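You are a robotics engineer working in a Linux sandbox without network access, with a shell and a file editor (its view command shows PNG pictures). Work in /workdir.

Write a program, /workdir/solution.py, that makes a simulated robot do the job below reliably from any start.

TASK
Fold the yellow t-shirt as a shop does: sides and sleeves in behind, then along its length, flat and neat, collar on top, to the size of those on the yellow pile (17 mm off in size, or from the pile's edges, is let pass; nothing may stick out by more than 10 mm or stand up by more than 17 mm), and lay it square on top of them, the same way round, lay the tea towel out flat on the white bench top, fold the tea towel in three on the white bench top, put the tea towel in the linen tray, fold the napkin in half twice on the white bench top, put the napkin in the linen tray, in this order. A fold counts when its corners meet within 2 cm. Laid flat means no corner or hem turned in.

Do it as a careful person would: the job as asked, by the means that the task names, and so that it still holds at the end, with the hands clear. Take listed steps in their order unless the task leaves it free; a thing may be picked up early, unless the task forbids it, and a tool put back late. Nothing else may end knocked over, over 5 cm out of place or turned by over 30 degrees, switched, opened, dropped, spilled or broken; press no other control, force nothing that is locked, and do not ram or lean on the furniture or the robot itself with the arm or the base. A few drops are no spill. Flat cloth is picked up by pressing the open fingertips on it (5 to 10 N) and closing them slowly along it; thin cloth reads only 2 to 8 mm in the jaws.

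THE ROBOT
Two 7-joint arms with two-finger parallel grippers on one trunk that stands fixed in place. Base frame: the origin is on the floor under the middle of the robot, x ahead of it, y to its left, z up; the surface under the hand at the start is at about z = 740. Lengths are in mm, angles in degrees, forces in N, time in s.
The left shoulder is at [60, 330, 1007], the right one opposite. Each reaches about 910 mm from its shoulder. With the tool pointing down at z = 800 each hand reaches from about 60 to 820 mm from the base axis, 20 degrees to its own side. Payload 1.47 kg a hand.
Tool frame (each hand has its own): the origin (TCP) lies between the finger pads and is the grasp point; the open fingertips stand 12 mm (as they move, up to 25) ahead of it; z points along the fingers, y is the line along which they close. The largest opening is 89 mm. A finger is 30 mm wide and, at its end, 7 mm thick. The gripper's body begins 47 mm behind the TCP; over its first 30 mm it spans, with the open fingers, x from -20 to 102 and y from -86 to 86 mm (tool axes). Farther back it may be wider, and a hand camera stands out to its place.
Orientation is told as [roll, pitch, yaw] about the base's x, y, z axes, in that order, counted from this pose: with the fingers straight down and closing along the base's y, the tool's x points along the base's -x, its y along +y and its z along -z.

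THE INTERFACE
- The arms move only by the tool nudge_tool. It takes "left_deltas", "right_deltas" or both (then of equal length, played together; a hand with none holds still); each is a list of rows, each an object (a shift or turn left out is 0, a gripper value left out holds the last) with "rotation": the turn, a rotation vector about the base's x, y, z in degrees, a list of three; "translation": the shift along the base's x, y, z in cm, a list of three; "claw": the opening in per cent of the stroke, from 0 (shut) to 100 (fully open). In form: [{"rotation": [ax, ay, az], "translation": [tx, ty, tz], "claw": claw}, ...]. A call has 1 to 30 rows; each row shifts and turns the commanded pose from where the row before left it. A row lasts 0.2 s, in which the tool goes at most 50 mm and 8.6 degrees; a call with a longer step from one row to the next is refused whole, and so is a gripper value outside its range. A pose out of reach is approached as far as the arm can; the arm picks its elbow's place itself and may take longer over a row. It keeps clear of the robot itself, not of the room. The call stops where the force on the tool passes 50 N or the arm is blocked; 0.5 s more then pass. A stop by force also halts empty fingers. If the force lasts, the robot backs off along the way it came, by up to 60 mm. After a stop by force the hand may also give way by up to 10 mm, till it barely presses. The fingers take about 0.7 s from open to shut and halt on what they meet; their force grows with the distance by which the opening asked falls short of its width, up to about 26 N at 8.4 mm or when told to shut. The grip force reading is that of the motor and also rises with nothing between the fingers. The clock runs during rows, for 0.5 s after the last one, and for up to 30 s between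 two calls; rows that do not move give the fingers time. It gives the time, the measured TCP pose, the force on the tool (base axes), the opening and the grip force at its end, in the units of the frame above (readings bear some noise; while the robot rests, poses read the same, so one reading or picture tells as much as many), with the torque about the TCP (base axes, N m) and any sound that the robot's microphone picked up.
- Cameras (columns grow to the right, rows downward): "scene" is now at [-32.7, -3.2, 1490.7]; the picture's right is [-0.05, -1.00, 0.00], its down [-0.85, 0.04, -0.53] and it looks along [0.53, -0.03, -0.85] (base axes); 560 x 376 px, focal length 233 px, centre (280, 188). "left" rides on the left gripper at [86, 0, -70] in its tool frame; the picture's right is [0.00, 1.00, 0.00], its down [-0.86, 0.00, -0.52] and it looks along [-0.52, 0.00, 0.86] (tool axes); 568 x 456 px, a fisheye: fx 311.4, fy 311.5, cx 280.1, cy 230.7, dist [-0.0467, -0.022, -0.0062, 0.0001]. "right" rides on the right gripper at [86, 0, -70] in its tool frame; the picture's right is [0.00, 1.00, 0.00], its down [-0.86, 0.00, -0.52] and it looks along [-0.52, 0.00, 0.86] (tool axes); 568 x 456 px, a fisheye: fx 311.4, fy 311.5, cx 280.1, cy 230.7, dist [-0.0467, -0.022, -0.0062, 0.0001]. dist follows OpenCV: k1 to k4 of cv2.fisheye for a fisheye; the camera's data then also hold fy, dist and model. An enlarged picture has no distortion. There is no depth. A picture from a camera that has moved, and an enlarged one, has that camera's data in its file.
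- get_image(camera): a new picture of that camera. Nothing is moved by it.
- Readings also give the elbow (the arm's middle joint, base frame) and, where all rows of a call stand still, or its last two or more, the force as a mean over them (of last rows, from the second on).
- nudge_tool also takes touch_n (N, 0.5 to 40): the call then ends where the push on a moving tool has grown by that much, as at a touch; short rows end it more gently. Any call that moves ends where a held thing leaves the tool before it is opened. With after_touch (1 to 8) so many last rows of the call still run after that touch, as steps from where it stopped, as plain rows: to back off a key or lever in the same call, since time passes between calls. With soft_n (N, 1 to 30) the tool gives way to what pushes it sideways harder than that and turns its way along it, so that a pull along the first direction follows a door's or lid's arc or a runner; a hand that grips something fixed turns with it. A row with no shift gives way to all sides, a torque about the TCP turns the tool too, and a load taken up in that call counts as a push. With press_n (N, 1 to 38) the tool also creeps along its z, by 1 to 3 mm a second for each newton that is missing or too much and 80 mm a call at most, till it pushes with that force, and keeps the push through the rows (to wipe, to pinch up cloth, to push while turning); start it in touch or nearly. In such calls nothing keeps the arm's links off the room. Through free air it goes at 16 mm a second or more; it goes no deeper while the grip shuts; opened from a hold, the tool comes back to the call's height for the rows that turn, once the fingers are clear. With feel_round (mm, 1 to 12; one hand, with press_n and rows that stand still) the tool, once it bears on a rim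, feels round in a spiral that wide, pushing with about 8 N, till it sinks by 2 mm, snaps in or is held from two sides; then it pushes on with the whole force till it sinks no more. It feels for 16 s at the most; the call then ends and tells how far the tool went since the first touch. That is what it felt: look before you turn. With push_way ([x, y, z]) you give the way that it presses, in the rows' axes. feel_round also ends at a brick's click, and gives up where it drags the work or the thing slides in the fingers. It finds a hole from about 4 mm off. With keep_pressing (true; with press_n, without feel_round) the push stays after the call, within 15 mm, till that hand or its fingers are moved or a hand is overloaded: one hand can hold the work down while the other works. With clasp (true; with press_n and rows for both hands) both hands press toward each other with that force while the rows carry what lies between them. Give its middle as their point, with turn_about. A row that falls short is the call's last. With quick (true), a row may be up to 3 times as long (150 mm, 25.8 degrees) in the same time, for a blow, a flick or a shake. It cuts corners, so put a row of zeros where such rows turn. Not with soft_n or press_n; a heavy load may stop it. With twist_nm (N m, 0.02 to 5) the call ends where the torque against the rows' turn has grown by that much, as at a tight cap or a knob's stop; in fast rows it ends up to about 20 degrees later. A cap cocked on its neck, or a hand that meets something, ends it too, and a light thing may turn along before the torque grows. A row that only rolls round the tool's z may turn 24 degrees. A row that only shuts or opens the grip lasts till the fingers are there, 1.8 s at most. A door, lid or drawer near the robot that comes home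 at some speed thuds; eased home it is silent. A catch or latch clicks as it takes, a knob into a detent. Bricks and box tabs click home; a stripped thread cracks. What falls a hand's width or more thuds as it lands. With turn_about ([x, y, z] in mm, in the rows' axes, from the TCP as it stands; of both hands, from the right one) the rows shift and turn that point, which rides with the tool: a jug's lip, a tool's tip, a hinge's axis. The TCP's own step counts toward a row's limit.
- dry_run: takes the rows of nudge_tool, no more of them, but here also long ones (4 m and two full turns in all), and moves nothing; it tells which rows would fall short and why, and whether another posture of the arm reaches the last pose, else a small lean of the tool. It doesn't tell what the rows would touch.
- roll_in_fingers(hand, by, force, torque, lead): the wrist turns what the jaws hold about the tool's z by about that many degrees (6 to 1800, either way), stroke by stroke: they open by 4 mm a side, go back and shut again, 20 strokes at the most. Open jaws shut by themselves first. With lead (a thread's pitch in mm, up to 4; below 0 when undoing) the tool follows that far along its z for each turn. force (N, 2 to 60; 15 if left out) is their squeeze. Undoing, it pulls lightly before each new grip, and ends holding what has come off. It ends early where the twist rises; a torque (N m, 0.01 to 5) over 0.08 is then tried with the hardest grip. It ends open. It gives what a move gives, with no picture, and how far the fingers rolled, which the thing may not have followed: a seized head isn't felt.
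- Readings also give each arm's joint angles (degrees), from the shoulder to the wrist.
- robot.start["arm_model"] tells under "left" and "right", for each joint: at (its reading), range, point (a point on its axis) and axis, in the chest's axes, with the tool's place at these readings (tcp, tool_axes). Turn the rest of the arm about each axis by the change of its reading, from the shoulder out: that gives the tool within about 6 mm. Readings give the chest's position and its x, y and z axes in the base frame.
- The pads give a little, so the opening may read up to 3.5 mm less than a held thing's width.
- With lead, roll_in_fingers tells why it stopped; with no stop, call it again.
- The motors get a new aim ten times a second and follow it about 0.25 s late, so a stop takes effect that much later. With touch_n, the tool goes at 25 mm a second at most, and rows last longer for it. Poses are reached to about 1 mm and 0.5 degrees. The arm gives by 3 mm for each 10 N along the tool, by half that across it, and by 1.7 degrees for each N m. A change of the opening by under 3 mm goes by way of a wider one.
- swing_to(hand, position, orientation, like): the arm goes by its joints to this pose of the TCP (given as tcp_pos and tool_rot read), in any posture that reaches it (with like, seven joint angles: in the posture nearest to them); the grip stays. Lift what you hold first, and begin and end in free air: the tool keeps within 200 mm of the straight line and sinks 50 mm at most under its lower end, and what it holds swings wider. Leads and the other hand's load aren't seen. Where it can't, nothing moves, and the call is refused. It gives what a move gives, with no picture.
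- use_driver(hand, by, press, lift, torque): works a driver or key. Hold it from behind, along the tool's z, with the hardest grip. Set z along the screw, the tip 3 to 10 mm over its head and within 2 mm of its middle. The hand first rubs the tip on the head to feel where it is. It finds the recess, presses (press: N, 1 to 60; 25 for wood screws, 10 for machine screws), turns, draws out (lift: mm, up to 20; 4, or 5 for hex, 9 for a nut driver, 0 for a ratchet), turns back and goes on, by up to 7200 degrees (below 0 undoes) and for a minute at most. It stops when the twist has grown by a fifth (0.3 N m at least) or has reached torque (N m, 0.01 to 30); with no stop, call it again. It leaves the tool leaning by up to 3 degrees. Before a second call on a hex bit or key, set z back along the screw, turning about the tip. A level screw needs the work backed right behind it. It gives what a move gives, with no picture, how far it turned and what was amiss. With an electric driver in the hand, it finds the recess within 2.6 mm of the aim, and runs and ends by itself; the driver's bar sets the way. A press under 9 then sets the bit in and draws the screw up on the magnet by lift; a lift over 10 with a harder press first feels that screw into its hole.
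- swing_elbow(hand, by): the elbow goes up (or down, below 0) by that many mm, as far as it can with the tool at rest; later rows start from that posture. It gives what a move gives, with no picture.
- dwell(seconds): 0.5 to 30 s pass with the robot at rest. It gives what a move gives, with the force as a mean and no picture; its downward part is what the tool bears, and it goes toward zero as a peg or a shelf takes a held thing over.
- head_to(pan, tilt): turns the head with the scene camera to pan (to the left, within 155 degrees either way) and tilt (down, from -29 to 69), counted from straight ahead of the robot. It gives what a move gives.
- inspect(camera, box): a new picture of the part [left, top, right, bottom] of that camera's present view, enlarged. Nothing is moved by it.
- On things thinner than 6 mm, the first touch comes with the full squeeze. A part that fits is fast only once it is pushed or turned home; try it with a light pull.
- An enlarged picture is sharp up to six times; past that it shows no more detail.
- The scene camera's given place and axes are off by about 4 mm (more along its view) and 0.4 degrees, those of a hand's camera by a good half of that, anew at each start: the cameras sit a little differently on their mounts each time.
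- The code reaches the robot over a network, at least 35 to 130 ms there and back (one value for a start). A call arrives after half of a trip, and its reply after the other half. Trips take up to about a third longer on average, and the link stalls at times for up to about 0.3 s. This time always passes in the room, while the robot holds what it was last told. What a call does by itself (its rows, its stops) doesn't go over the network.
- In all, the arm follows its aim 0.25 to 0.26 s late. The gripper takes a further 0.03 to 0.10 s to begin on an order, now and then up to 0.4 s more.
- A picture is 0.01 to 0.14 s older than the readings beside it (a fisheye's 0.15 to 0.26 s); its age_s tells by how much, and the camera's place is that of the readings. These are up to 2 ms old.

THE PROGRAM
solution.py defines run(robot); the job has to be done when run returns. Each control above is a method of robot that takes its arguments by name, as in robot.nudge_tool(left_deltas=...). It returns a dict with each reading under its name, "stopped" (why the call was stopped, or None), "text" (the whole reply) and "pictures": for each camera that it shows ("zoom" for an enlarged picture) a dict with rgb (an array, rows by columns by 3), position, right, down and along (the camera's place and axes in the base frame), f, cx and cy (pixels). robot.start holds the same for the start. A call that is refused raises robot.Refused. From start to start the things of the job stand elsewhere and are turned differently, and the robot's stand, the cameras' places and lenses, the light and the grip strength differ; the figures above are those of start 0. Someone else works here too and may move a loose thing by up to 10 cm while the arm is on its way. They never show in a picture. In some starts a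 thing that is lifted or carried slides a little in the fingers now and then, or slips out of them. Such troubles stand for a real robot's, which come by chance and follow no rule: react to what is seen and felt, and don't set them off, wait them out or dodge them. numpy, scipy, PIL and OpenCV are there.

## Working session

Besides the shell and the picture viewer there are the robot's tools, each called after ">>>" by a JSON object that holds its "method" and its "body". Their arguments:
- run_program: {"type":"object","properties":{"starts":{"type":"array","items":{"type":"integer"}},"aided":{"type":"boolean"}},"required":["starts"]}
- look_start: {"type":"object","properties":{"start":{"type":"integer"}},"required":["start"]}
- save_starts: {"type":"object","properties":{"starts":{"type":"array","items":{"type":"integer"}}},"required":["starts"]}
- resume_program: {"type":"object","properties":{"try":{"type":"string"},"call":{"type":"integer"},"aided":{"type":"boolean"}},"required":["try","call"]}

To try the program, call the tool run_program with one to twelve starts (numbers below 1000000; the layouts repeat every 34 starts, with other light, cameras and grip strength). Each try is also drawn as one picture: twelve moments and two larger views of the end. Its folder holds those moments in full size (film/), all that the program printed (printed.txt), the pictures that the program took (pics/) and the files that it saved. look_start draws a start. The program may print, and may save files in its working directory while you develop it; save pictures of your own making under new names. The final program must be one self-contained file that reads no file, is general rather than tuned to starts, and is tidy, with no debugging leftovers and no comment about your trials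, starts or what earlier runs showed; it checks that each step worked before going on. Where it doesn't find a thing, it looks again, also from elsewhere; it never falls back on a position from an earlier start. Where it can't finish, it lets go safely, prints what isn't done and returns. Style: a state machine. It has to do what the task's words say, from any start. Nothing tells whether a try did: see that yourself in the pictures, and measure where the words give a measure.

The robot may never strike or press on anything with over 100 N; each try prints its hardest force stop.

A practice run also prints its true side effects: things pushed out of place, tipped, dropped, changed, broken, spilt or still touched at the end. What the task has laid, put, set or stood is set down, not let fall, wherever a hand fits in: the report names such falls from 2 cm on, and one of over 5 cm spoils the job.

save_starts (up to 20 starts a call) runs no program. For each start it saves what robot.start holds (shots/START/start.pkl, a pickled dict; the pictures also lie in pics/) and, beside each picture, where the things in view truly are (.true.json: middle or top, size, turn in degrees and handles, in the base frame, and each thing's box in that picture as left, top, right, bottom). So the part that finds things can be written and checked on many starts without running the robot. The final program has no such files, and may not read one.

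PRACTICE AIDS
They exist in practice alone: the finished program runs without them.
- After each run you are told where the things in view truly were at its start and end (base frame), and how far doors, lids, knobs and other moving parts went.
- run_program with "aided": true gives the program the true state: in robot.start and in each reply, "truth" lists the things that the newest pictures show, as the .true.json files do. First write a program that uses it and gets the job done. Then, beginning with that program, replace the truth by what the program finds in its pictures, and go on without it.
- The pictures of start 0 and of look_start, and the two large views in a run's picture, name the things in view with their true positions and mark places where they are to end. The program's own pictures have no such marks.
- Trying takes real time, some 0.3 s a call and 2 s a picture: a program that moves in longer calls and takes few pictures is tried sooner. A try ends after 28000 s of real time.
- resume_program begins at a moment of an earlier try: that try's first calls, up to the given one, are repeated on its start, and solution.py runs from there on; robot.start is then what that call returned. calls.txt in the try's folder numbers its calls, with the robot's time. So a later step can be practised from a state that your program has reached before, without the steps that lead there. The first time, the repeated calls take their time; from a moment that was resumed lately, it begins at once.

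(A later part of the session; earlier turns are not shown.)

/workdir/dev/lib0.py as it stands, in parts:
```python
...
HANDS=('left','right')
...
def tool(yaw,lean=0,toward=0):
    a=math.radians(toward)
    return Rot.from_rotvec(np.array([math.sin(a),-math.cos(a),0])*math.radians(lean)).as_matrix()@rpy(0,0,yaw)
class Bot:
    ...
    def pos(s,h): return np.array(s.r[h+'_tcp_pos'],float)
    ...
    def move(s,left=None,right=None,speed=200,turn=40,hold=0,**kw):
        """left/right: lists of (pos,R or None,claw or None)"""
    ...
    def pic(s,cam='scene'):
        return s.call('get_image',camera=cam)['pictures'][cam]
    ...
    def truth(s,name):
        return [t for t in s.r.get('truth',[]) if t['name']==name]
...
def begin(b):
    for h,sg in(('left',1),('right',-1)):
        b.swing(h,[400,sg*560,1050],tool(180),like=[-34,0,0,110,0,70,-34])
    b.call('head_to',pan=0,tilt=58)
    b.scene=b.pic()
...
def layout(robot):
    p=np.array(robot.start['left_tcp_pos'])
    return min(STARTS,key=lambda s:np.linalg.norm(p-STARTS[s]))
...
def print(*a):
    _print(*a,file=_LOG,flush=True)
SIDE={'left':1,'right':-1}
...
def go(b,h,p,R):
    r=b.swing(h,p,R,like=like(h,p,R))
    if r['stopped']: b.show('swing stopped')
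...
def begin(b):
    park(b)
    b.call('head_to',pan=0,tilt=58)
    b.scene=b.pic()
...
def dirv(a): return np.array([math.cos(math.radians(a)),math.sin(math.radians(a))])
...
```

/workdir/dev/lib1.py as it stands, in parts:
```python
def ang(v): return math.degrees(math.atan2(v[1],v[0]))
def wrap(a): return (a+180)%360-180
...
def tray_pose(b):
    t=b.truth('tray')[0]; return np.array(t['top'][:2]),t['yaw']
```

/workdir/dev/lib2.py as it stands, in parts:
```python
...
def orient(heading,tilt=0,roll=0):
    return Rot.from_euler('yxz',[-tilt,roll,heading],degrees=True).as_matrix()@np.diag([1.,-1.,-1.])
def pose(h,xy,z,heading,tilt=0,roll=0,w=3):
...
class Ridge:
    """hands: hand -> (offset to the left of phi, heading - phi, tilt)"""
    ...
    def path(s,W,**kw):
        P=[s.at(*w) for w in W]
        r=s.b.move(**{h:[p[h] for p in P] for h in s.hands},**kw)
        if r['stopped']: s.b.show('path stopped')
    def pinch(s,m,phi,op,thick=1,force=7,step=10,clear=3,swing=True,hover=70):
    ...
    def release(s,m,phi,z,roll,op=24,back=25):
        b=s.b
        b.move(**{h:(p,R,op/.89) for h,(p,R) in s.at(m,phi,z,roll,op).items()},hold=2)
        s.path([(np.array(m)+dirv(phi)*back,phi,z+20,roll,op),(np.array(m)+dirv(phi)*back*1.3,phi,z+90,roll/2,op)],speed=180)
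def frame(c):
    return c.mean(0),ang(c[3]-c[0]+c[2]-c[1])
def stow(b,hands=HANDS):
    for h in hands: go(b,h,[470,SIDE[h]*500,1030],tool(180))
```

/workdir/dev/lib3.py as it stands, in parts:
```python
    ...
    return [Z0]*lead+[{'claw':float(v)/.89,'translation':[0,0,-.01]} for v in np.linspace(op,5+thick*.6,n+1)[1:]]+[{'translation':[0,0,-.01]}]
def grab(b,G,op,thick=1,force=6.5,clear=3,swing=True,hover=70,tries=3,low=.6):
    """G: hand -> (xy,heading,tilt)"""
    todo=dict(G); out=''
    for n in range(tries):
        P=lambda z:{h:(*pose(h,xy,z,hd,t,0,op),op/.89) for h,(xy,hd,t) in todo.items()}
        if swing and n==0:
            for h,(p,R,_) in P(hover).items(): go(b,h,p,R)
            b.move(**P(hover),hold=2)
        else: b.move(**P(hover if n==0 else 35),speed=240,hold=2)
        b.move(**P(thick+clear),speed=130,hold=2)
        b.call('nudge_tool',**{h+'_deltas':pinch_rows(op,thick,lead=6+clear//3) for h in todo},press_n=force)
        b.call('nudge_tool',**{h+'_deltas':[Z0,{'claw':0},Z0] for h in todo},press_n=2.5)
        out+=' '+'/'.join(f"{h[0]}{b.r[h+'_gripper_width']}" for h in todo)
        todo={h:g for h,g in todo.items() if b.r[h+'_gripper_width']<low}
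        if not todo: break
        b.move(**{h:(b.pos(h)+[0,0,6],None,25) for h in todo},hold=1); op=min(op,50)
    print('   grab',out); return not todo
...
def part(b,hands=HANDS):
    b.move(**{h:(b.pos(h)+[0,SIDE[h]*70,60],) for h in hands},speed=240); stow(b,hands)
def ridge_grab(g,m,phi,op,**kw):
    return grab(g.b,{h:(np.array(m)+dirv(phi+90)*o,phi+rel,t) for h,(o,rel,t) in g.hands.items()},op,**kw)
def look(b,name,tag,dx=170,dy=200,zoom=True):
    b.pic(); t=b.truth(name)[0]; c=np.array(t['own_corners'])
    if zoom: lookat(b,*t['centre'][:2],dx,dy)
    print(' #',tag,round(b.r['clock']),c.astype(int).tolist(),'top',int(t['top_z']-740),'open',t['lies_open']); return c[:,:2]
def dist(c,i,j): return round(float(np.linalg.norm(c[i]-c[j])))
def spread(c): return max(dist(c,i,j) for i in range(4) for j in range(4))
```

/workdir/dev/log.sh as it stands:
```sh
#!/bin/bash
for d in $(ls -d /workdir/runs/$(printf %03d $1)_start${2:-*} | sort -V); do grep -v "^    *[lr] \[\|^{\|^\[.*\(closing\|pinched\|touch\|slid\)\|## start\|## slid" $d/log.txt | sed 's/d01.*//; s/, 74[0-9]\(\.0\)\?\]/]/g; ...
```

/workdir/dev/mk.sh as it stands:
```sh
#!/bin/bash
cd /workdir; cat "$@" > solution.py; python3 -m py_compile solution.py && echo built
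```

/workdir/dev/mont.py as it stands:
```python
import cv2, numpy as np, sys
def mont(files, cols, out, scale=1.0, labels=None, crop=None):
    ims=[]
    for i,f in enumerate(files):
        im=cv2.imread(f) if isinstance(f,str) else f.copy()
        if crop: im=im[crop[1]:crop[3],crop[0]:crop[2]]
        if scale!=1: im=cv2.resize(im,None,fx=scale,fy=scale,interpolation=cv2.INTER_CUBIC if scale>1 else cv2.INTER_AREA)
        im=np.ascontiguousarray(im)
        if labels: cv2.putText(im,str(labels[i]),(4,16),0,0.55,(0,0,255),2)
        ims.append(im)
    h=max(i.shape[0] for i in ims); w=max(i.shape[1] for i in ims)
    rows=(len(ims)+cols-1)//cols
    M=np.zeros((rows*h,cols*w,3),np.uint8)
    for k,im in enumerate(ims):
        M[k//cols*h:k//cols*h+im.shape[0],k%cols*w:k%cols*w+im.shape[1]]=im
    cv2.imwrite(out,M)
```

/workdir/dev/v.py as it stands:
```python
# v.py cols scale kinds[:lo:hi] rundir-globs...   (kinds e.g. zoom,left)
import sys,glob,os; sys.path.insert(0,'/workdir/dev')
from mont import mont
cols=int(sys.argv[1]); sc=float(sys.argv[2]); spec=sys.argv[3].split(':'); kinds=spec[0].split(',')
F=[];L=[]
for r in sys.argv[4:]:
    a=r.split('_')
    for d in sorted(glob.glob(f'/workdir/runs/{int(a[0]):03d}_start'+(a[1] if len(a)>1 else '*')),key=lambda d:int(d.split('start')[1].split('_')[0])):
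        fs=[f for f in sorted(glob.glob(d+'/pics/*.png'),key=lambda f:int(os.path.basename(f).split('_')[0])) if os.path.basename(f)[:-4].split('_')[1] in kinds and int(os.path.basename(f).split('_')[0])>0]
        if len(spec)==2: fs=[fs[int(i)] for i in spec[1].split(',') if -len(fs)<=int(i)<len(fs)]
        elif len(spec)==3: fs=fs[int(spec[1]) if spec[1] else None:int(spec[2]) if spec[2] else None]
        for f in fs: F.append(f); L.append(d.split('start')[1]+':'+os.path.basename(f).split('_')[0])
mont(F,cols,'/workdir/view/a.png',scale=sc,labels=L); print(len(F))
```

```bash
cd /workdir; stat -c '%y %n' runs/017_start0/solution.py runs/017_start0/log.txt runs/018_start1/solution.py runs/018_start1/log.txt; W=150 dev/log.sh 17
```

```text
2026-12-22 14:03:28.186953732 +0000 runs/017_start0/solution.py
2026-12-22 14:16:25.415491315 +0000 runs/017_start0/log.txt
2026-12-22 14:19:53.248507207 +0000 runs/018_start1/solution.py
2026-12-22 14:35:46.431304266 +0000 runs/018_start1/log.txt
L 0 {}
 # slid 46 [[281,-10],[354,-228],[553,-191],[527,-25]] top 22 open 0.69
 # seed1 67 [[282,-17],[368,-223],[560,-193],[528,-35]] top 29 open 0.64
   grab  l1.4/r1.9
 # fold1 94 [[295,-110],[362,-89],[560,-46,756],[533,-63]] top 31 open 0.35
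   gaps 70 32
 # seed2 116 [[294,-111],[362,-90],[553,-43],[525,-56,752]] top 28 open 0.34
   grab  l0/r2 l0.1 l0.2
real 776
L 2 {'s': 70,'c': 15,'back': 5,'two': 0}
 # slid 43 [[294,76],[313,-192],[581,-174],[563,94]] top 0 open 1
 # seed1 64 [[304,77],[322,-190],[571,-174],[555,93]] top 0 open 0.95
   grab  l0/r0 l0/r0 l0/r0.2
real 586
L 7 {'s': 105,'c': 30,'back': 20,'op': 70,'c2': 0}
 # slid 43 [[296,77],[309,-193],[569,-179],[566,89]] top 0 open 1
 # seed1 64 [[310,75],[331,-190],[558,-171],[554,95]] top 0 open 0.89
   grab  l1.4/r1.8
 # fold1 96 [[314,-46],[327,-58],[555,-36],[559,-47]] top 8 open 0.4
   gaps 18 12
   grab  l2/r1.6
 # fold2 [[466,33,754],[369,-21],[439,-42,757],[438,-38]] spread 111
   regrip [1.6]
 # carried 141 [[533,55],[445,20],[491,-13,752],[491,-7]] top 27 open 0.17
   spread 95
real 768
L 9 {'c': 12,'back': 0,'two': 0,'op2': 66}
 # slid 47 [[299,86],[310,-183],[579,-173],[569,97]] top 0 open 1
 # seed1 67 [[305,87],[314,-182],[573,-174],[563,95]] top 0 open 0.97
   grab  l0/r0 l0/r0.2 l0.3/r0
real 595
L 10 {'c': 35,'back': 25,'op': 46,'op2': 46,'bias': 5}
 # slid 42 [[292,75],[318,-194],[586,-168],[560,100]] top 0 open 1
 # seed1 64 [[319,71],[346,-191],[563,-167],[526,94]] top 15 open 0.81
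   grab  l0/r0 l0.1/r0 l0/r0.1
real 604
L 12 {'s': 105,'c': 15,'back': 0,'op': 70,'two': 0,'c2': 0,'op2': 66}
 # slid 43 [[306,94],[304,-176],[574,-178],[576,92]] top 0 open 1
 # seed1 63 [[313,96],[307,-173],[568,-178],[569,91]] top 0 open 0.96
   grab  l2/r1.9
 # fold1 96 [[310,-36],[307,-33],[565,-45,750],[564,-39]] top 10 open 0.43
   gaps 4 6
   grab  l1.9
 # fold2 [[449,-27],[446,-28],[456,-34],[462,-13]] spread 22
   regrip [2.1]
 # carried 129 [[513,17],[503,15],[527,18],[533,47]] top 32 open 0.2
   spread 44
real 701
L 18 {'s': 70,'c': 25,'back': 17,'inset': 22,'bias': 5}
 # slid 42 [[303,91],[308,-179],[578,-174],[573,96]] top 0 open 1
 # seed1 64 [[318,104],[312,-128],[544,-176],[551,90]] top 13 open 0.83
   grab  l0/r0 l0/r0.1 l0.2/r0
real 586
L 23 {'s': 120,'c': 30,'back': 20,'tilt': 15,'two': 0,'s2': 105}
 # slid 42 [[303,92],[308,-178],[578,-173],[573,97]] top 0 open 1
 # seed1 63 [[321,89],[325,-179],[568,-179],[546,89]] top 5 open 0.87
   grab  l0/r1.5 l0.1 l0
real 570
L 28 {'c': 22,'back': 0,'op': 70,'op2': 70,'roll': 45}
 # slid 43 [[297,88],[310,-181],[579,-169],[566,101]] top 0 open 1
 # seed1 64 [[312,89],[322,-178],[564,-171],[560,96]] top 0 open 0.93
   grab  l1.4/r1.6
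 # fold1 99 [[319,-43],[325,-47,750],[561,-34,750],[567,-24]] top 17 open 0.4
   gaps 7 12
 # seed2 118 [[324,-43],[330,-46],[557,-34],[561,-25]] top 15 open 0.39
   grab  l2.1/r0 r1.5
 # fold2 [[466,-6],[435,-31],[459,-40],[488,16,751]] spread 71
   regrip [1.4]
 # carried 174 [[527,60,753],[499,20],[516,7],[525,64,766]] top 31 open 0.19
   spread 58
real 856
L 29 {'inset': 45,'two': 0,'op2': 40,'bias': 5}
 # slid 42 [[303,86],[313,-183],[566,-176],[572,81]] top 0 open 0.97
 # seed1 63 [[317,89],[322,-173],[557,-176],[565,70]] top 0 open 0.85
   grab  l0/r0 l0.3/r0 l0/r0
real 568
L 31 {'s': 105,'c': 22,'back': 15,'op': 46,'op2': 40,'two': 48}
 # slid 41 [[306,98],[305,-172],[575,-173],[576,97]] top 0 open 1
 # seed1 61 [[316,99],[322,-170],[571,-166],[559,102]] top 0 open 0.92
   grab  l0.4/r0.1 l0/r0.2 l0.1/r0
real 533
L 32 {'s': 105,'c': 40,'back': 33,'roll': 15,'two': 0}
 # slid 41 [[303,91],[306,-179],[576,-176],[573,94]] top 0 open 1
 # seed1 64 [[315,68],[346,-193],[557,-183],[529,78]] top 9 open 0.81
   grab  l1.4/r1.4
 # fold1 92 [[308,-38],[340,-51],[559,-44,750],[529,-51]] top 16 open 0.36
   gaps 35 31
 # seed2 113 [[317,-37],[347,-51],[559,-42,750],[528,-52]] top 14 open 0.37
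   grab  l1.8
 # fold2 [[432,-44],[352,-26],[443,-51],[424,-41]] spread 94
   regrip [2.4]
 # carried 145 [[492,-2],[425,19],[503,-5,753],[484,1]] top 22 open 0.16
   spread 82
real 782
```

```bash
cd /workdir
W=130 dev/log.sh 18 | grep -v "hang\|real\|span\|tray \["
```

```text
L 1 {}
   grab  r2
   grab  l12.3
 # tri 67 [[563,76],[345,268],[550,-54],[344,-228]] top 27 open 0.6
   grab  l1.6
 # laid 94 [[297,-148],[353,136],[734,116],[733,-156]] top 33 open 0.94
   sides [289,382,272,436]
 # seed 116 [[316,-157],[347,133],[743,107],[711,-154]] top 30 open 0.9
   grab  l2.5/r2.5
 # three 149 [[332,-163],[327,131],[480,111,752],[431,-169]] top 22 open 0.35
   AB beyond end [105,144] [6,-9]
   grab  l8.7
 # in tray 180 [[535,440],[694,428],[741,276],[496,329,754]] top 39 open 0.29
   along [-122.   38.   95. -153.] across [ 63.  62. -87. -51.]
L 3 {'wipe': 1.5,'in': 70}
   grab  r2.5
   grab  l3.8
 # tri 72 [[482,171],[358,272],[512,5],[332,-150]] top 39 open 0.48
   grab  l2.8
 # laid 102 [[312,-72],[357,213],[704,123],[720,-95]] top 32 open 0.92
   sides [289,358,219,409]
 # wiped 122 [[336,-71],[378,214],[736,151],[736,-86]] top 33 open 0.88
   sides [288,364,237,400]
 # wiped 142 [[379,-44],[530,39],[735,86],[787,-146]] top 51 open 0.59
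   sides [172,210,238,421]
 # seed 164 [[397,-59],[545,32],[750,92],[786,-151]] top 43 open 0.58
   grab  l6.7/r2
 # three 201 [[395,-39],[550,37,750],[616,117],[593,-155]] top 41 open 0.34
   AB beyond end [134,133] [-73,74]
   grab  l7.8
 # in tray 231 [[759,394],[782,492,774],[817,493,751],[796,316]] top 59 open 0.23
   along [ -82.   18.   22. -156.] across [-22. -34. -69. -67.]
L 4 {'d': 12,'opb': 50,'lean': -20,'c': 0}
   grab  r2.7
   grab  l2.8
 # tri 70 [[619,71],[383,236],[564,-53],[386,-225]] top 35 open 0.57
   grab  l0 l2.4
 # laid 108 [[431,-172],[437,124],[791,104],[785,-151]] top 39 open 0.88
   sides [296,355,255,355]
   grab  l2.4/r2.8
 # three 142 [[451,-171],[452,123],[521,110],[524,-165]] top 21 open 0.4
   AB beyond end [90,87] [17,18]
   grab  l2.4
 # in tray 179 [[586,349,760],[557,612],[682,338],[649,516]] top 54 open 0.32
   along [  70. -190.  107.  -73.] across [-121.  -76.  -32.  -14.]
L 5 {'wipe': 2.5,'lean': 0,'op3': 70,'in': 60}
   grab  r3
   grab  l3.4
 # tri 77 [[499,196],[323,266],[571,-28],[339,-151]] top 33 open 0.53
   grab  l2.1
 # laid 110 [[382,-135],[305,127],[725,160],[737,-110]] top 31 open 0.9
   sides [273,421,270,356]
 # wiped 129 [[394,-125],[329,140],[753,191],[743,-72]] top 31 open 0.86
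   sides [273,427,263,353]
 # wiped 146 [[433,-120],[352,135],[745,151],[763,-93,752]] top 40 open 0.75
   sides [268,393,245,331]
 # seed 166 [[434,-120],[351,135],[746,151],[756,-104,752]] top 40 open 0.76
   grab  l10.1/r4
 # three 205 [[460,-135],[351,111],[524,155],[529,-105,761]] top 33 open 0.31
   AB beyond end [130,140] [59,-35]
   grab  l6.7
 # in tray 237 [[578,327],[544,489],[706,529],[705,373,756]] top 50 open 0.27
   along [-165.    0.   23. -132.] across [ 80.  97. -69. -51.]
L 6 {'s': 110,'c': 30,'back': 20,'in': 90}
   grab  r3.9
   grab  l7.1
 # tri 79 [[525,153],[374,238],[616,-81],[384,-204]] top 41 open 0.51
   grab  l3.7
 # laid 115 [[430,-180],[424,114],[779,102],[785,-162]] top 33 open 0.88
   sides [294,355,264,355]
 # seed 135 [[437,-181],[432,111],[792,88],[782,-175]] top 31 open 0.87
   grab  l4.1/r2.3
 # three 177 [[452,-181],[450,112],[555,105],[561,-175]] top 15 open 0.34
   AB beyond end [125,122] [16,17]
   grab  l2.3
 # in tray 204 [[694,166],[525,358],[819,392],[770,340]] top 56 open 0.47
   along [-276. -190.  -18.  -87.] across [-72. 169. -71. -54.]
L 8 {'d': 22,'opb': 64,'wipe': 1.5,'op': 70,'in': 45}
   grab  r4
   grab  l3.2
 # tri 74 [[472,169],[324,285],[546,-39],[342,-149]] top 32 open 0.53
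   grab  l4.1
 # laid 112 [[316,-106,751],[323,185],[742,171],[731,-87]] top 32 open 0.95
   sides [291,419,258,415]
 # wiped 131 [[320,-101],[339,192],[768,194],[743,-79]] top 27 open 0.94
   sides [294,429,274,424]
 # wiped 150 [[364,-121,752],[410,166],[821,64],[765,-145]] top 41 open 0.9
   sides [291,423,216,402]
 # seed 173 [[373,-121],[425,164],[807,66],[758,-153]] top 33 open 0.86
   grab  l3.5/r2.7
 # three 213 [[386,-128],[434,159],[590,137],[539,-145]] top 25 open 0.38
   AB beyond end [164,171] [10,14]
   grab  l2.6
 # in tray 242 [[741,236],[543,436],[679,628],[821,462]] top 52 open 0.5
   along [-318.  -76.   77. -118.] across [ 34. 178.  -1. -98.]
L 11 {'d': 12,'opb': 50,'c': 0,'op': 70,'in': 70}
   grab  r2.9
   grab  l6
 # tri 70 [[448,177],[324,230],[576,-93],[334,-192]] top 29 open 0.55
   grab  l1.6
 # laid 100 [[306,-186],[344,89],[734,105,753],[737,-166]] top 27 open 0.9
   sides [278,390,271,431]
   grab  l2.4/r10
 # three 135 [[342,-202],[349,89],[456,97,750],[464,-182,755]] top 28 open 0.35
   AB beyond end [133,137] [10,30]
   grab  l5.4
 # in tray 168 [[451,419,754],[286,621],[576,567],[465,574,769]] top 55 open 0.38
   along [ -82. -273.   21.  -89.] across [-238.  -61.  -74.  -82.]
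L 13 {'slack': 8,'wipe': 1,'op': 44,'op3': 40,'in': 28}
   grab  r2.9
   grab  l3.8
 # tri 64 [[521,169],[377,222],[619,-81],[383,-195]] top 36 open 0.5
   grab  l2.5
 # laid 93 [[353,-168],[353,123],[784,107],[782,-154]] top 35 open 0.97
   sides [291,431,261,429]
 # wiped 112 [[356,-163],[369,131],[803,120],[780,-147]] top 35 open 0.96
   sides [294,434,268,424]
 # wiped 134 [[373,-168],[383,123],[821,81],[803,-179]] top 37 open 0.96
   sides [291,440,261,430]
 # seed 155 [[376,-160],[406,130],[824,73],[789,-179]] top 34 open 0.92
   grab  l2.5/r2.4
 # three 188 [[378,-161],[402,129],[541,118],[519,-166]] top 18 open 0.35
   AB beyond end [137,142] [-4,2]
   grab  l0 l0.2 l1.5
 # in tray 242 [[683,76],[506,310],[762,560],[774,281,772]] top 52 open 0.51
   along [-371. -128.  108. -171.] across [ 44. 209. -60. -57.]
L 14 {'s': 75,'c': 15,'back': 5,'inset': 50,'in': 110}
   grab  r1.9
   grab  l5
 # tri 67 [[520,154],[372,231,771],[616,-57],[387,-207]] top 43 open 0.52
   grab  l5.1
 # laid 102 [[409,-148],[351,135],[762,115],[772,-162]] top 26 open 0.91
   sides [289,411,277,363]
 # seed 122 [[420,-146],[359,134],[791,104],[765,-159]] top 27 open 0.89
   grab  l1.8/r2.3
 # three 154 [[430,-147],[359,128],[544,114],[487,-163]] top 29 open 0.36
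   AB beyond end [104,149] [47,-36]
   grab  l2
 # in tray 183 [[573,453],[460,619],[632,573,757],[591,608,752]] top 56 open 0.3
   along [ -42. -233.  -70. -123.] across [-193. -132.  -62.  -60.]
L 15 {'lean': 6,'roll': 45,'op3': 64,'in': 45}
   grab  r2.6
   grab  l6.8
 # tri 68 [[450,225],[314,262],[579,-43],[336,-140]] top 33 open 0.56
   grab  l1.9
 # laid 98 [[346,-124],[372,106,758],[725,159],[738,-110]] top 30 open 0.92
   sides [231,357,269,392]
 # seed 117 [[356,-125],[380,104,758],[747,149],[742,-105]] top 24 open 0.9
   grab  l2.5/r2.5
 # three 151 [[374,-126],[386,107],[494,142],[504,-135]] top 28 open 0.37
   AB beyond end [124,139] [-4,28]
   grab  l8.1
 # in tray 179 [[471,470,789],[548,503,770],[738,531],[516,578,782]] top 64 open 0.34
   along [-182. -104.   87. -133.] across [-118.  -87.  -66.  -11.]
L 17 {'wipe': 1.5,'inset': 25,'roll': 15,'in': 55}
   grab  r2.7
   grab  l3.4
 # tri 73 [[490,175],[322,261],[535,-39],[340,-149]] top 38 open 0.51
   grab  l12.8
 # laid 106 [[312,-125],[302,163],[735,174],[731,-91]] top 32 open 0.97
   sides [288,433,265,420]
 # wiped 126 [[316,-119],[321,173],[748,195],[741,-67]] top 32 open 0.94
   sides [292,428,262,428]
 # wiped 145 [[350,-128],[355,163],[790,128],[756,-101]] top 48 open 0.92
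   sides [291,436,232,407]
 # seed 166 [[364,-130],[367,160],[801,130],[763,-121]] top 39 open 0.91
   grab  l2.5/r3.2
 # three 198 [[377,-135],[375,159],[531,142],[489,-138,750]] top 26 open 0.34
   AB beyond end [125,164] [13,8]
   grab  l2
 # in tray 223 [[549,333],[436,595],[790,589],[609,456,773]] top 50 open 0.5
   along [-283. -182.   68. -154.] across [-115.  152.  -98.  -68.]
L 20 {'c': 30,'back': 20,'op3': 64,'in': 80}
   grab  r2.4
   grab  l2.6
 # tri 68 [[606,133],[372,288],[593,-19],[386,-175]] top 35 open 0.56
   grab  l1.9
 # laid 99 [[426,-114],[361,150],[773,156],[786,-109]] top 28 open 0.87
   sides [272,412,265,360]
 # seed 123 [[450,-110],[379,155],[790,142],[778,-106]] top 29 open 0.82
   grab  l2.6/r2.4
 # three 156 [[436,-109],[376,151],[552,160],[538,-116]] top 24 open 0.35
   AB beyond end [122,139] [20,-37]
   grab  l13.6
 # in tray 179 [[733,233],[485,314],[679,501],[738,349,754]] top 64 open 0.43
   along [-267. -156.    6. -153.] across [-42. 195. -21. -61.]
```

```bash
cd /workdir; mkdir -p keep/r18; for s in 1 3 4 5 6 8 11 13 14 15 17 20; do cp -r runs/018_start$s keep/r18/; done; cp -r runs/017_start12 runs/017_start28 runs/017_start7 keep/; python3 dev/v.py 6 0.42 zoom:0,1 18
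```

```text
24
```

View /workdir/view/a.png

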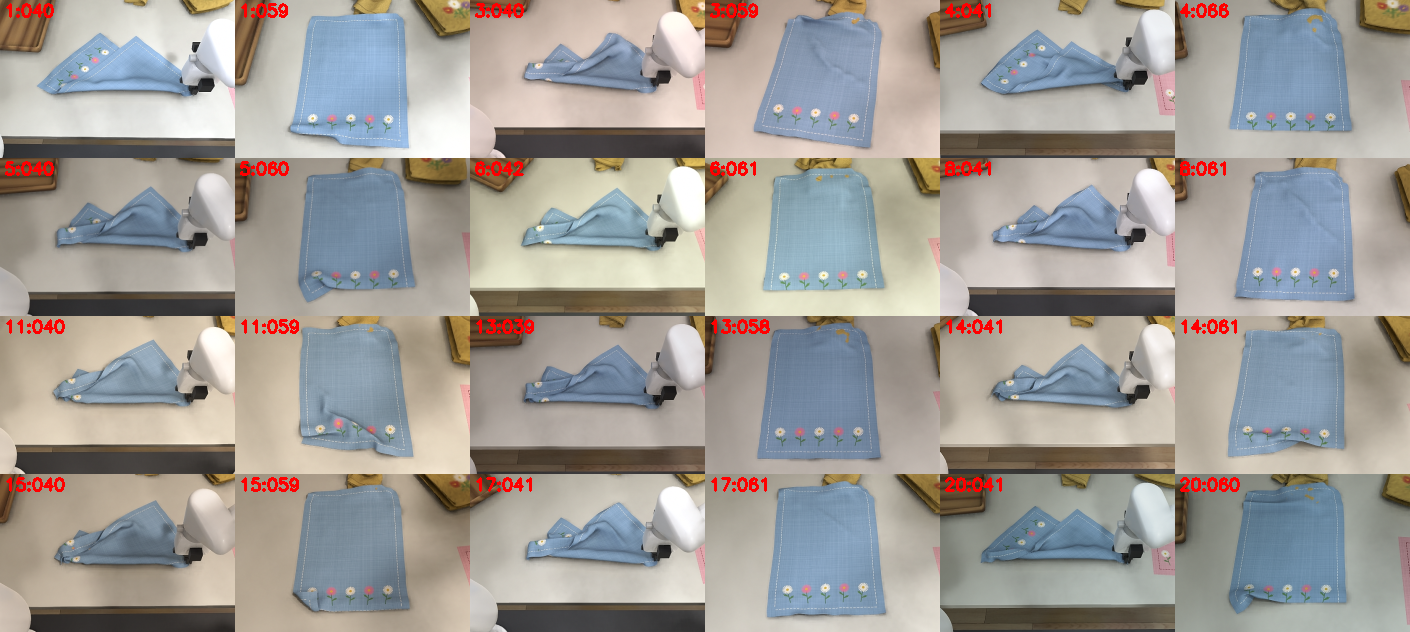

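```bash
cd /workdir
cat > dev/e15.py <<'E'
def away(b):
    c=b.truth('yellow t-shirt')[0]['centre']
    pinch(b,{'right':((c[0]+20,c[1]),tool(180))},40,step=30)
    b.move(right=[([c[0],c[1],1100],),([760,-520,1080],tool(180,40,0)),([840,-600,830],)],speed=240); b.move(right=(None,None,60),hold=2)
    b.move(right=([640,-480,1000],tool(180)),speed=240)
def laydown(g,m0,phi,L,r,zend=4,drag=45,z0=0,r0=None):
    """hands end at m0"""
    d=dirv(phi); r0=r if r0 is None else r0; s=m0-d*(L+drag)
    g.path([(s-d*25,phi,z0+L+30,r0)],speed=150)
    g.path([(s+d*15,phi,z0+L-15,r0),(s+d*(drag+22),phi,z0+L-22,r0),(m0-d*45,phi,zend+42,r),(m0,phi,zend,r)],speed=130)
def towel(b,V):
    D,C,B,A=np.array(b.truth('tea towel')[0]['own_corners'])[:,:2]; bx,by=b.truth('white bench top')[0]['top'][:2]; x0=bx-370
    away(b); stow(b,['right']); yc=25
    if not grab(b,{'right':(A+dirv(42)*V['d'],-45,0)},V['opb']): return
    if not grab(b,{'left':(C+[-10,-12],-45,0)},60,clear=14): return
    b.move(right=[([A[0]+30,A[1]-50,900],),([450,yc-180,1080],tool(180))],left=[([C[0],C[1]-60,900],),([450,yc+210,1080],tool(180))],speed=200)
    b.move(right=([450,yc-250,1080],),left=([450,yc+280,1080],),touch_n=2)
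    yl,yr=b.pos('left')[1]-5,b.pos('right')[1]+5
    b.move(right=[([620,yr,1050],),([540,yr,960],),([390,yr,810],),([340,yr,770],)],left=[([620,yl,1050],),([540,yl,960],),([390,yl,810],),([340,yl,770],)],speed=150)
    b.move(left=(None,None,50),hold=2); b.move(left=([340,yl,900],)); stow(b,['left'])
    D,C,B,A=look(b,'tea towel','tri',260,330)
    e=ang(B-A); inw=e+135; pb=B+dirv(inw)*V['d']
    if not grab(b,{'left':(pb,inw+90,0)},V['opb']): return
    pa=b.pos('right')[:2]; w=min(np.linalg.norm(pb-pa),250)/2; mid=(pa+pb)/2; e=ang(pb-pa)
    def H(m,e,z,w,l=0):
        T=Rot.from_euler('y',l,degrees=True).as_matrix(); m=np.array(m,float)
        P={'left':pose('left',m+dirv(e)*w,z,e-135+V['tw']*(e>89)),'right':pose('right',m-dirv(e)*w,z,e-45-V['tw']*(e>89))}
        return {h:(p+R[:,2]*25-T@R[:,2]*25,T@R) for h,(p,R) in P.items()}
    def run_(W,**kw):
        r=b.move(**{h:[p[h] for p in W] for h in HANDS},**kw)
        if r['stopped'] and 'touch' not in r['stopped']: print('   stop',r['stopped'][:90])
    xs=x0+70; M=np.array([xs,yc])
    run_([H(mid,e,120,w),H((mid+M)/2+[40,0],(e+90)/2,330,w),H(M,90,485,w)],speed=200)
    run_([H(M,90,485,w+30)],touch_n=1.5); w=(b.pos('left')[1]-b.pos('right')[1])/2-3
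    l=V['lean']; dr=V['drag']; xe=xs+455+dr
    run_([H([xs+70,yc],90,410,w),H([xs+85+dr,yc],90,390,w),H([xe-220,yc],90,230,w),H([xe-70,yc],90,70,w,l/2),H([xe,yc],90,4+abs(l)*.2,w,l)],speed=V['v'])
    b.move(left=(None,None,V['rel']/.89),right=(None,None,V['rel']/.89),hold=2)
    b.move(**{h:[(b.pos(h)+[15,SIDE[h]*15,V['up']],),(b.pos(h)+[25,SIDE[h]*30,V['up']+10],),(b.pos(h)+[15,SIDE[h]*40,110],)] for h in HANDS},speed=120); stow(b)
    c=look(b,'tea towel','laid',260,260); print('   sides',[dist(c,i,(i+1)%4) for i in range(4)])
    D,C,B,A=c; phi=ang(D+C-A-B); d=dirv(phi); end=(C+D)/2; m=end-d*V['p']; op=V['op']; r=V['roll']
    o=145-V['inset']; g=Ridge(b,{'left':(-o,-90,0),'right':(o,90,0)})
    if not ridge_grab(g,m,phi,op): return
    q=end-d*(op/2-4)
    g.path([(m+d*20,phi,50),(end-d*150,phi,105),(end-d*80,phi,70,r/2),(q,phi,6,r)],speed=120)
    g.release(q,phi,5,r); part(b)
    c=look(b,'tea towel','three',150,220); D,C,B,A=c; print('   DCBA along',((end-c)@d).round(),'across',((c-end)@dirv(phi-90)).round())
    tc,ty=tray_pose(b)
    psi=phi-90; u=dirv(psi); m=(B+C)/2-u*V['in']
    g=Ridge(b,{'left':(0,-90,0)}); op=V['op3']
    if not ridge_grab(g,m,psi,op,thick=3,clear=14): return
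    out=ang(tc-[60,330]); p2=out+(ty-out+90)%180-90; v=dirv(p2); L=265; q=tc+v*(145-V['in']-5)
    psi=wrap(psi); s=q-v*(L+55)
    if np.linalg.norm(s-[60,330])<290: print('   near',s)
    g.path([(m-u*20,psi,80),(m-u*120,psi,L+40),((m+s)/2+[60,-30],(psi+p2)/2,L+70)],speed=170)
    laydown(g,q,p2,L,V['r3'],zend=12,drag=30,z0=15,r0=0)
    g.release(q,p2,11,V['r3'],back=5); stow(b,['left'])
    c=look(b,'tea towel','in tray',200,220); print('   DCBA along',((c-tc)@v).round(),'across',((c-tc)@dirv(p2+90)).round())
def napkin(b,V):
    b.pic(); m,a=frame(np.array(b.truth('napkin')[0]['own_corners'])[:,:2]); x0=b.truth('white bench top')[0]['top'][0]-370
    h='right'; go(b,h,*pose(h,m,70,a-90,0,0,89)); b.move(right=(*pose(h,m,8,a-90,0,0,89),100),hold=2)
    b.move(right=(b.pos(h)-[0,0,25],),touch_n=2); z=b.pos(h)[2]
    b.move(right=[([x0+170,m[1]+40,z],orient(-90)),([x0+170,-150,z],),([x0+225,-10,z],)],speed=60,turn=15,press_n=2); b.move(right=(b.pos(h)+[0,0,90],)); stow(b,[h])
    m,a=frame(look(b,'napkin','slid',zoom=False)); phi=a+90; d=dirv(phi); r=V['nroll']; op=V['nop']
    o=135-V['ninset']; g=Ridge(b,{'left':(o,-90,0),'right':(-o,-90,0)})
    if not ridge_grab(g,m,phi,op,keep=70): return
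    L=138-op/2
    g.path([(m,phi,50),(m-d*30,phi,L+25)],speed=130); q=m+d*95
    laydown(g,q,phi,L,r,drag=25); g.release(q,phi,3,r); part(b)
    c=look(b,'napkin','fold1'); print('   gaps',dist(c,0,1),dist(c,2,3))
    a=ang(c[3]+c[2]-c[0]-c[1]); m=c.mean(0)+dirv(a+90)*V['mid']; phi=a+180; d=dirv(phi); op=V['nop2']; o=V['two']
    g=Ridge(b,{'left':(-o,-90,-18),'right':(o,90,-18)} if o else {'left':(0,-90,0)})
    if not ridge_grab(g,m,phi,op,thick=2,clear=8,keep=70,force=V['f2']): return
    L=138-op/2; q=m+d*80
    g.path([(m,phi,50),(m-d*50,phi,L+25)],speed=130)
    laydown(g,q,phi,L,r,zend=5); g.release(q,phi,4,r); part(b,list(g.hands))
    c=look(b,'napkin','fold2',120,140); print('   spread',spread(c))
    k=c.mean(0); inw=a+135; g=Ridge(b,{'left':(0,90,0)}); psi=inw+180; m=k+dirv(inw)*V['nd']
    if not ridge_grab(g,m,psi,V['nop3'],thick=3,clear=10): return
    tc,ty=tray_pose(b); out=ang(tc-[60,330]); p2=out+(ty+45-out+45)%90-45; v=dirv(p2); L=165; q=tc+v*72; psi=wrap(psi); u=dirv(psi)
    g.path([(m-u*20,psi,70),(m-u*70,psi,L+40),([480,200],(psi+p2)/2,L+80)],speed=170)
    laydown(g,q,p2,L,0,zend=18,drag=20,z0=20); g.release(q,p2,17,0,back=5); stow(b,['left'])
    c=look(b,'napkin','in tray',200,220); print('   spread',spread(c),'off',(np.array(b.truth('napkin')[0]['centre'][:2])-tc).round())
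def run(robot):
    b=Bot(robot); L=layout(robot)
    B=dict(d=18,opb=56,lean=0,drag=25,v=160,rel=32,up=20,tw=0,p=290,inset=36,op=60,roll=30,op3=56,r3=0,nroll=35,nop=74,ninset=33,nop2=72,two=0,mid=55,f2=6.5,nd=16,nop3=56,**{'in':14})
    VV={0:{},2:dict(d=14,opb=50,nop=70,op3=48,two=36),3:dict(lean=-20,nop=80,op3=66,nd=22,nop3=66,**{'in':20}),5:dict(rel=60,up=1,nop=88,op=76,r3=-20,mid=40),
        8:dict(drag=50,nop=70,ninset=48,op3=64,f2=9.5,**{'in':8}),10:dict(tw=30,nop=80,ninset=20,r3=20,nroll=50),11:dict(v=240,nop=74,two=40,op3=70,nd=10,nop3=48,**{'in':26}),
        12:dict(rel=14,up=1,nop=88,nop2=84,op=76,r3=-20),15:dict(d=12,opb=46,drag=0,nop=70,op3=44,nroll=20,**{'in':8}),17:dict(tw=-30,nop=80,nop2=80,mid=66,op3=80,**{'in':24}),
        21:dict(lean=-35,nop=74,two=34,nop2=80,f2=9.5,r3=20),29:dict(rel=60,up=20,nop=88,ninset=48,mid=30,nd=22,nop3=72)}
    V=dict(B,**VV[L]); print('L',L,VV[L]); begin(b)
    for f in (towel,napkin):
        try: f(b,V)
        except Exception as e: print('EXC',repr(e)[:200],b.r['stopped'])
        try: b.move(left=(None,None,50),right=(None,None,50),hold=2); part(b) if b.pos('left')[2]<900 or b.pos('right')[2]<900 else 0
        except Exception as e: print('EXC',repr(e)[:200])
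    print('real',round(time.time()-b.t0))
E
sed -i 's/tries=3,low=.6):/tries=3,low=.6,keep=50):/; s/op=min(op,50)/op=min(op,keep)/' dev/lib3.py
dev/mk.sh dev/lib0.py dev/lib1.py dev/lib2.py dev/lib3.py dev/e15.py
```

```text
built
```

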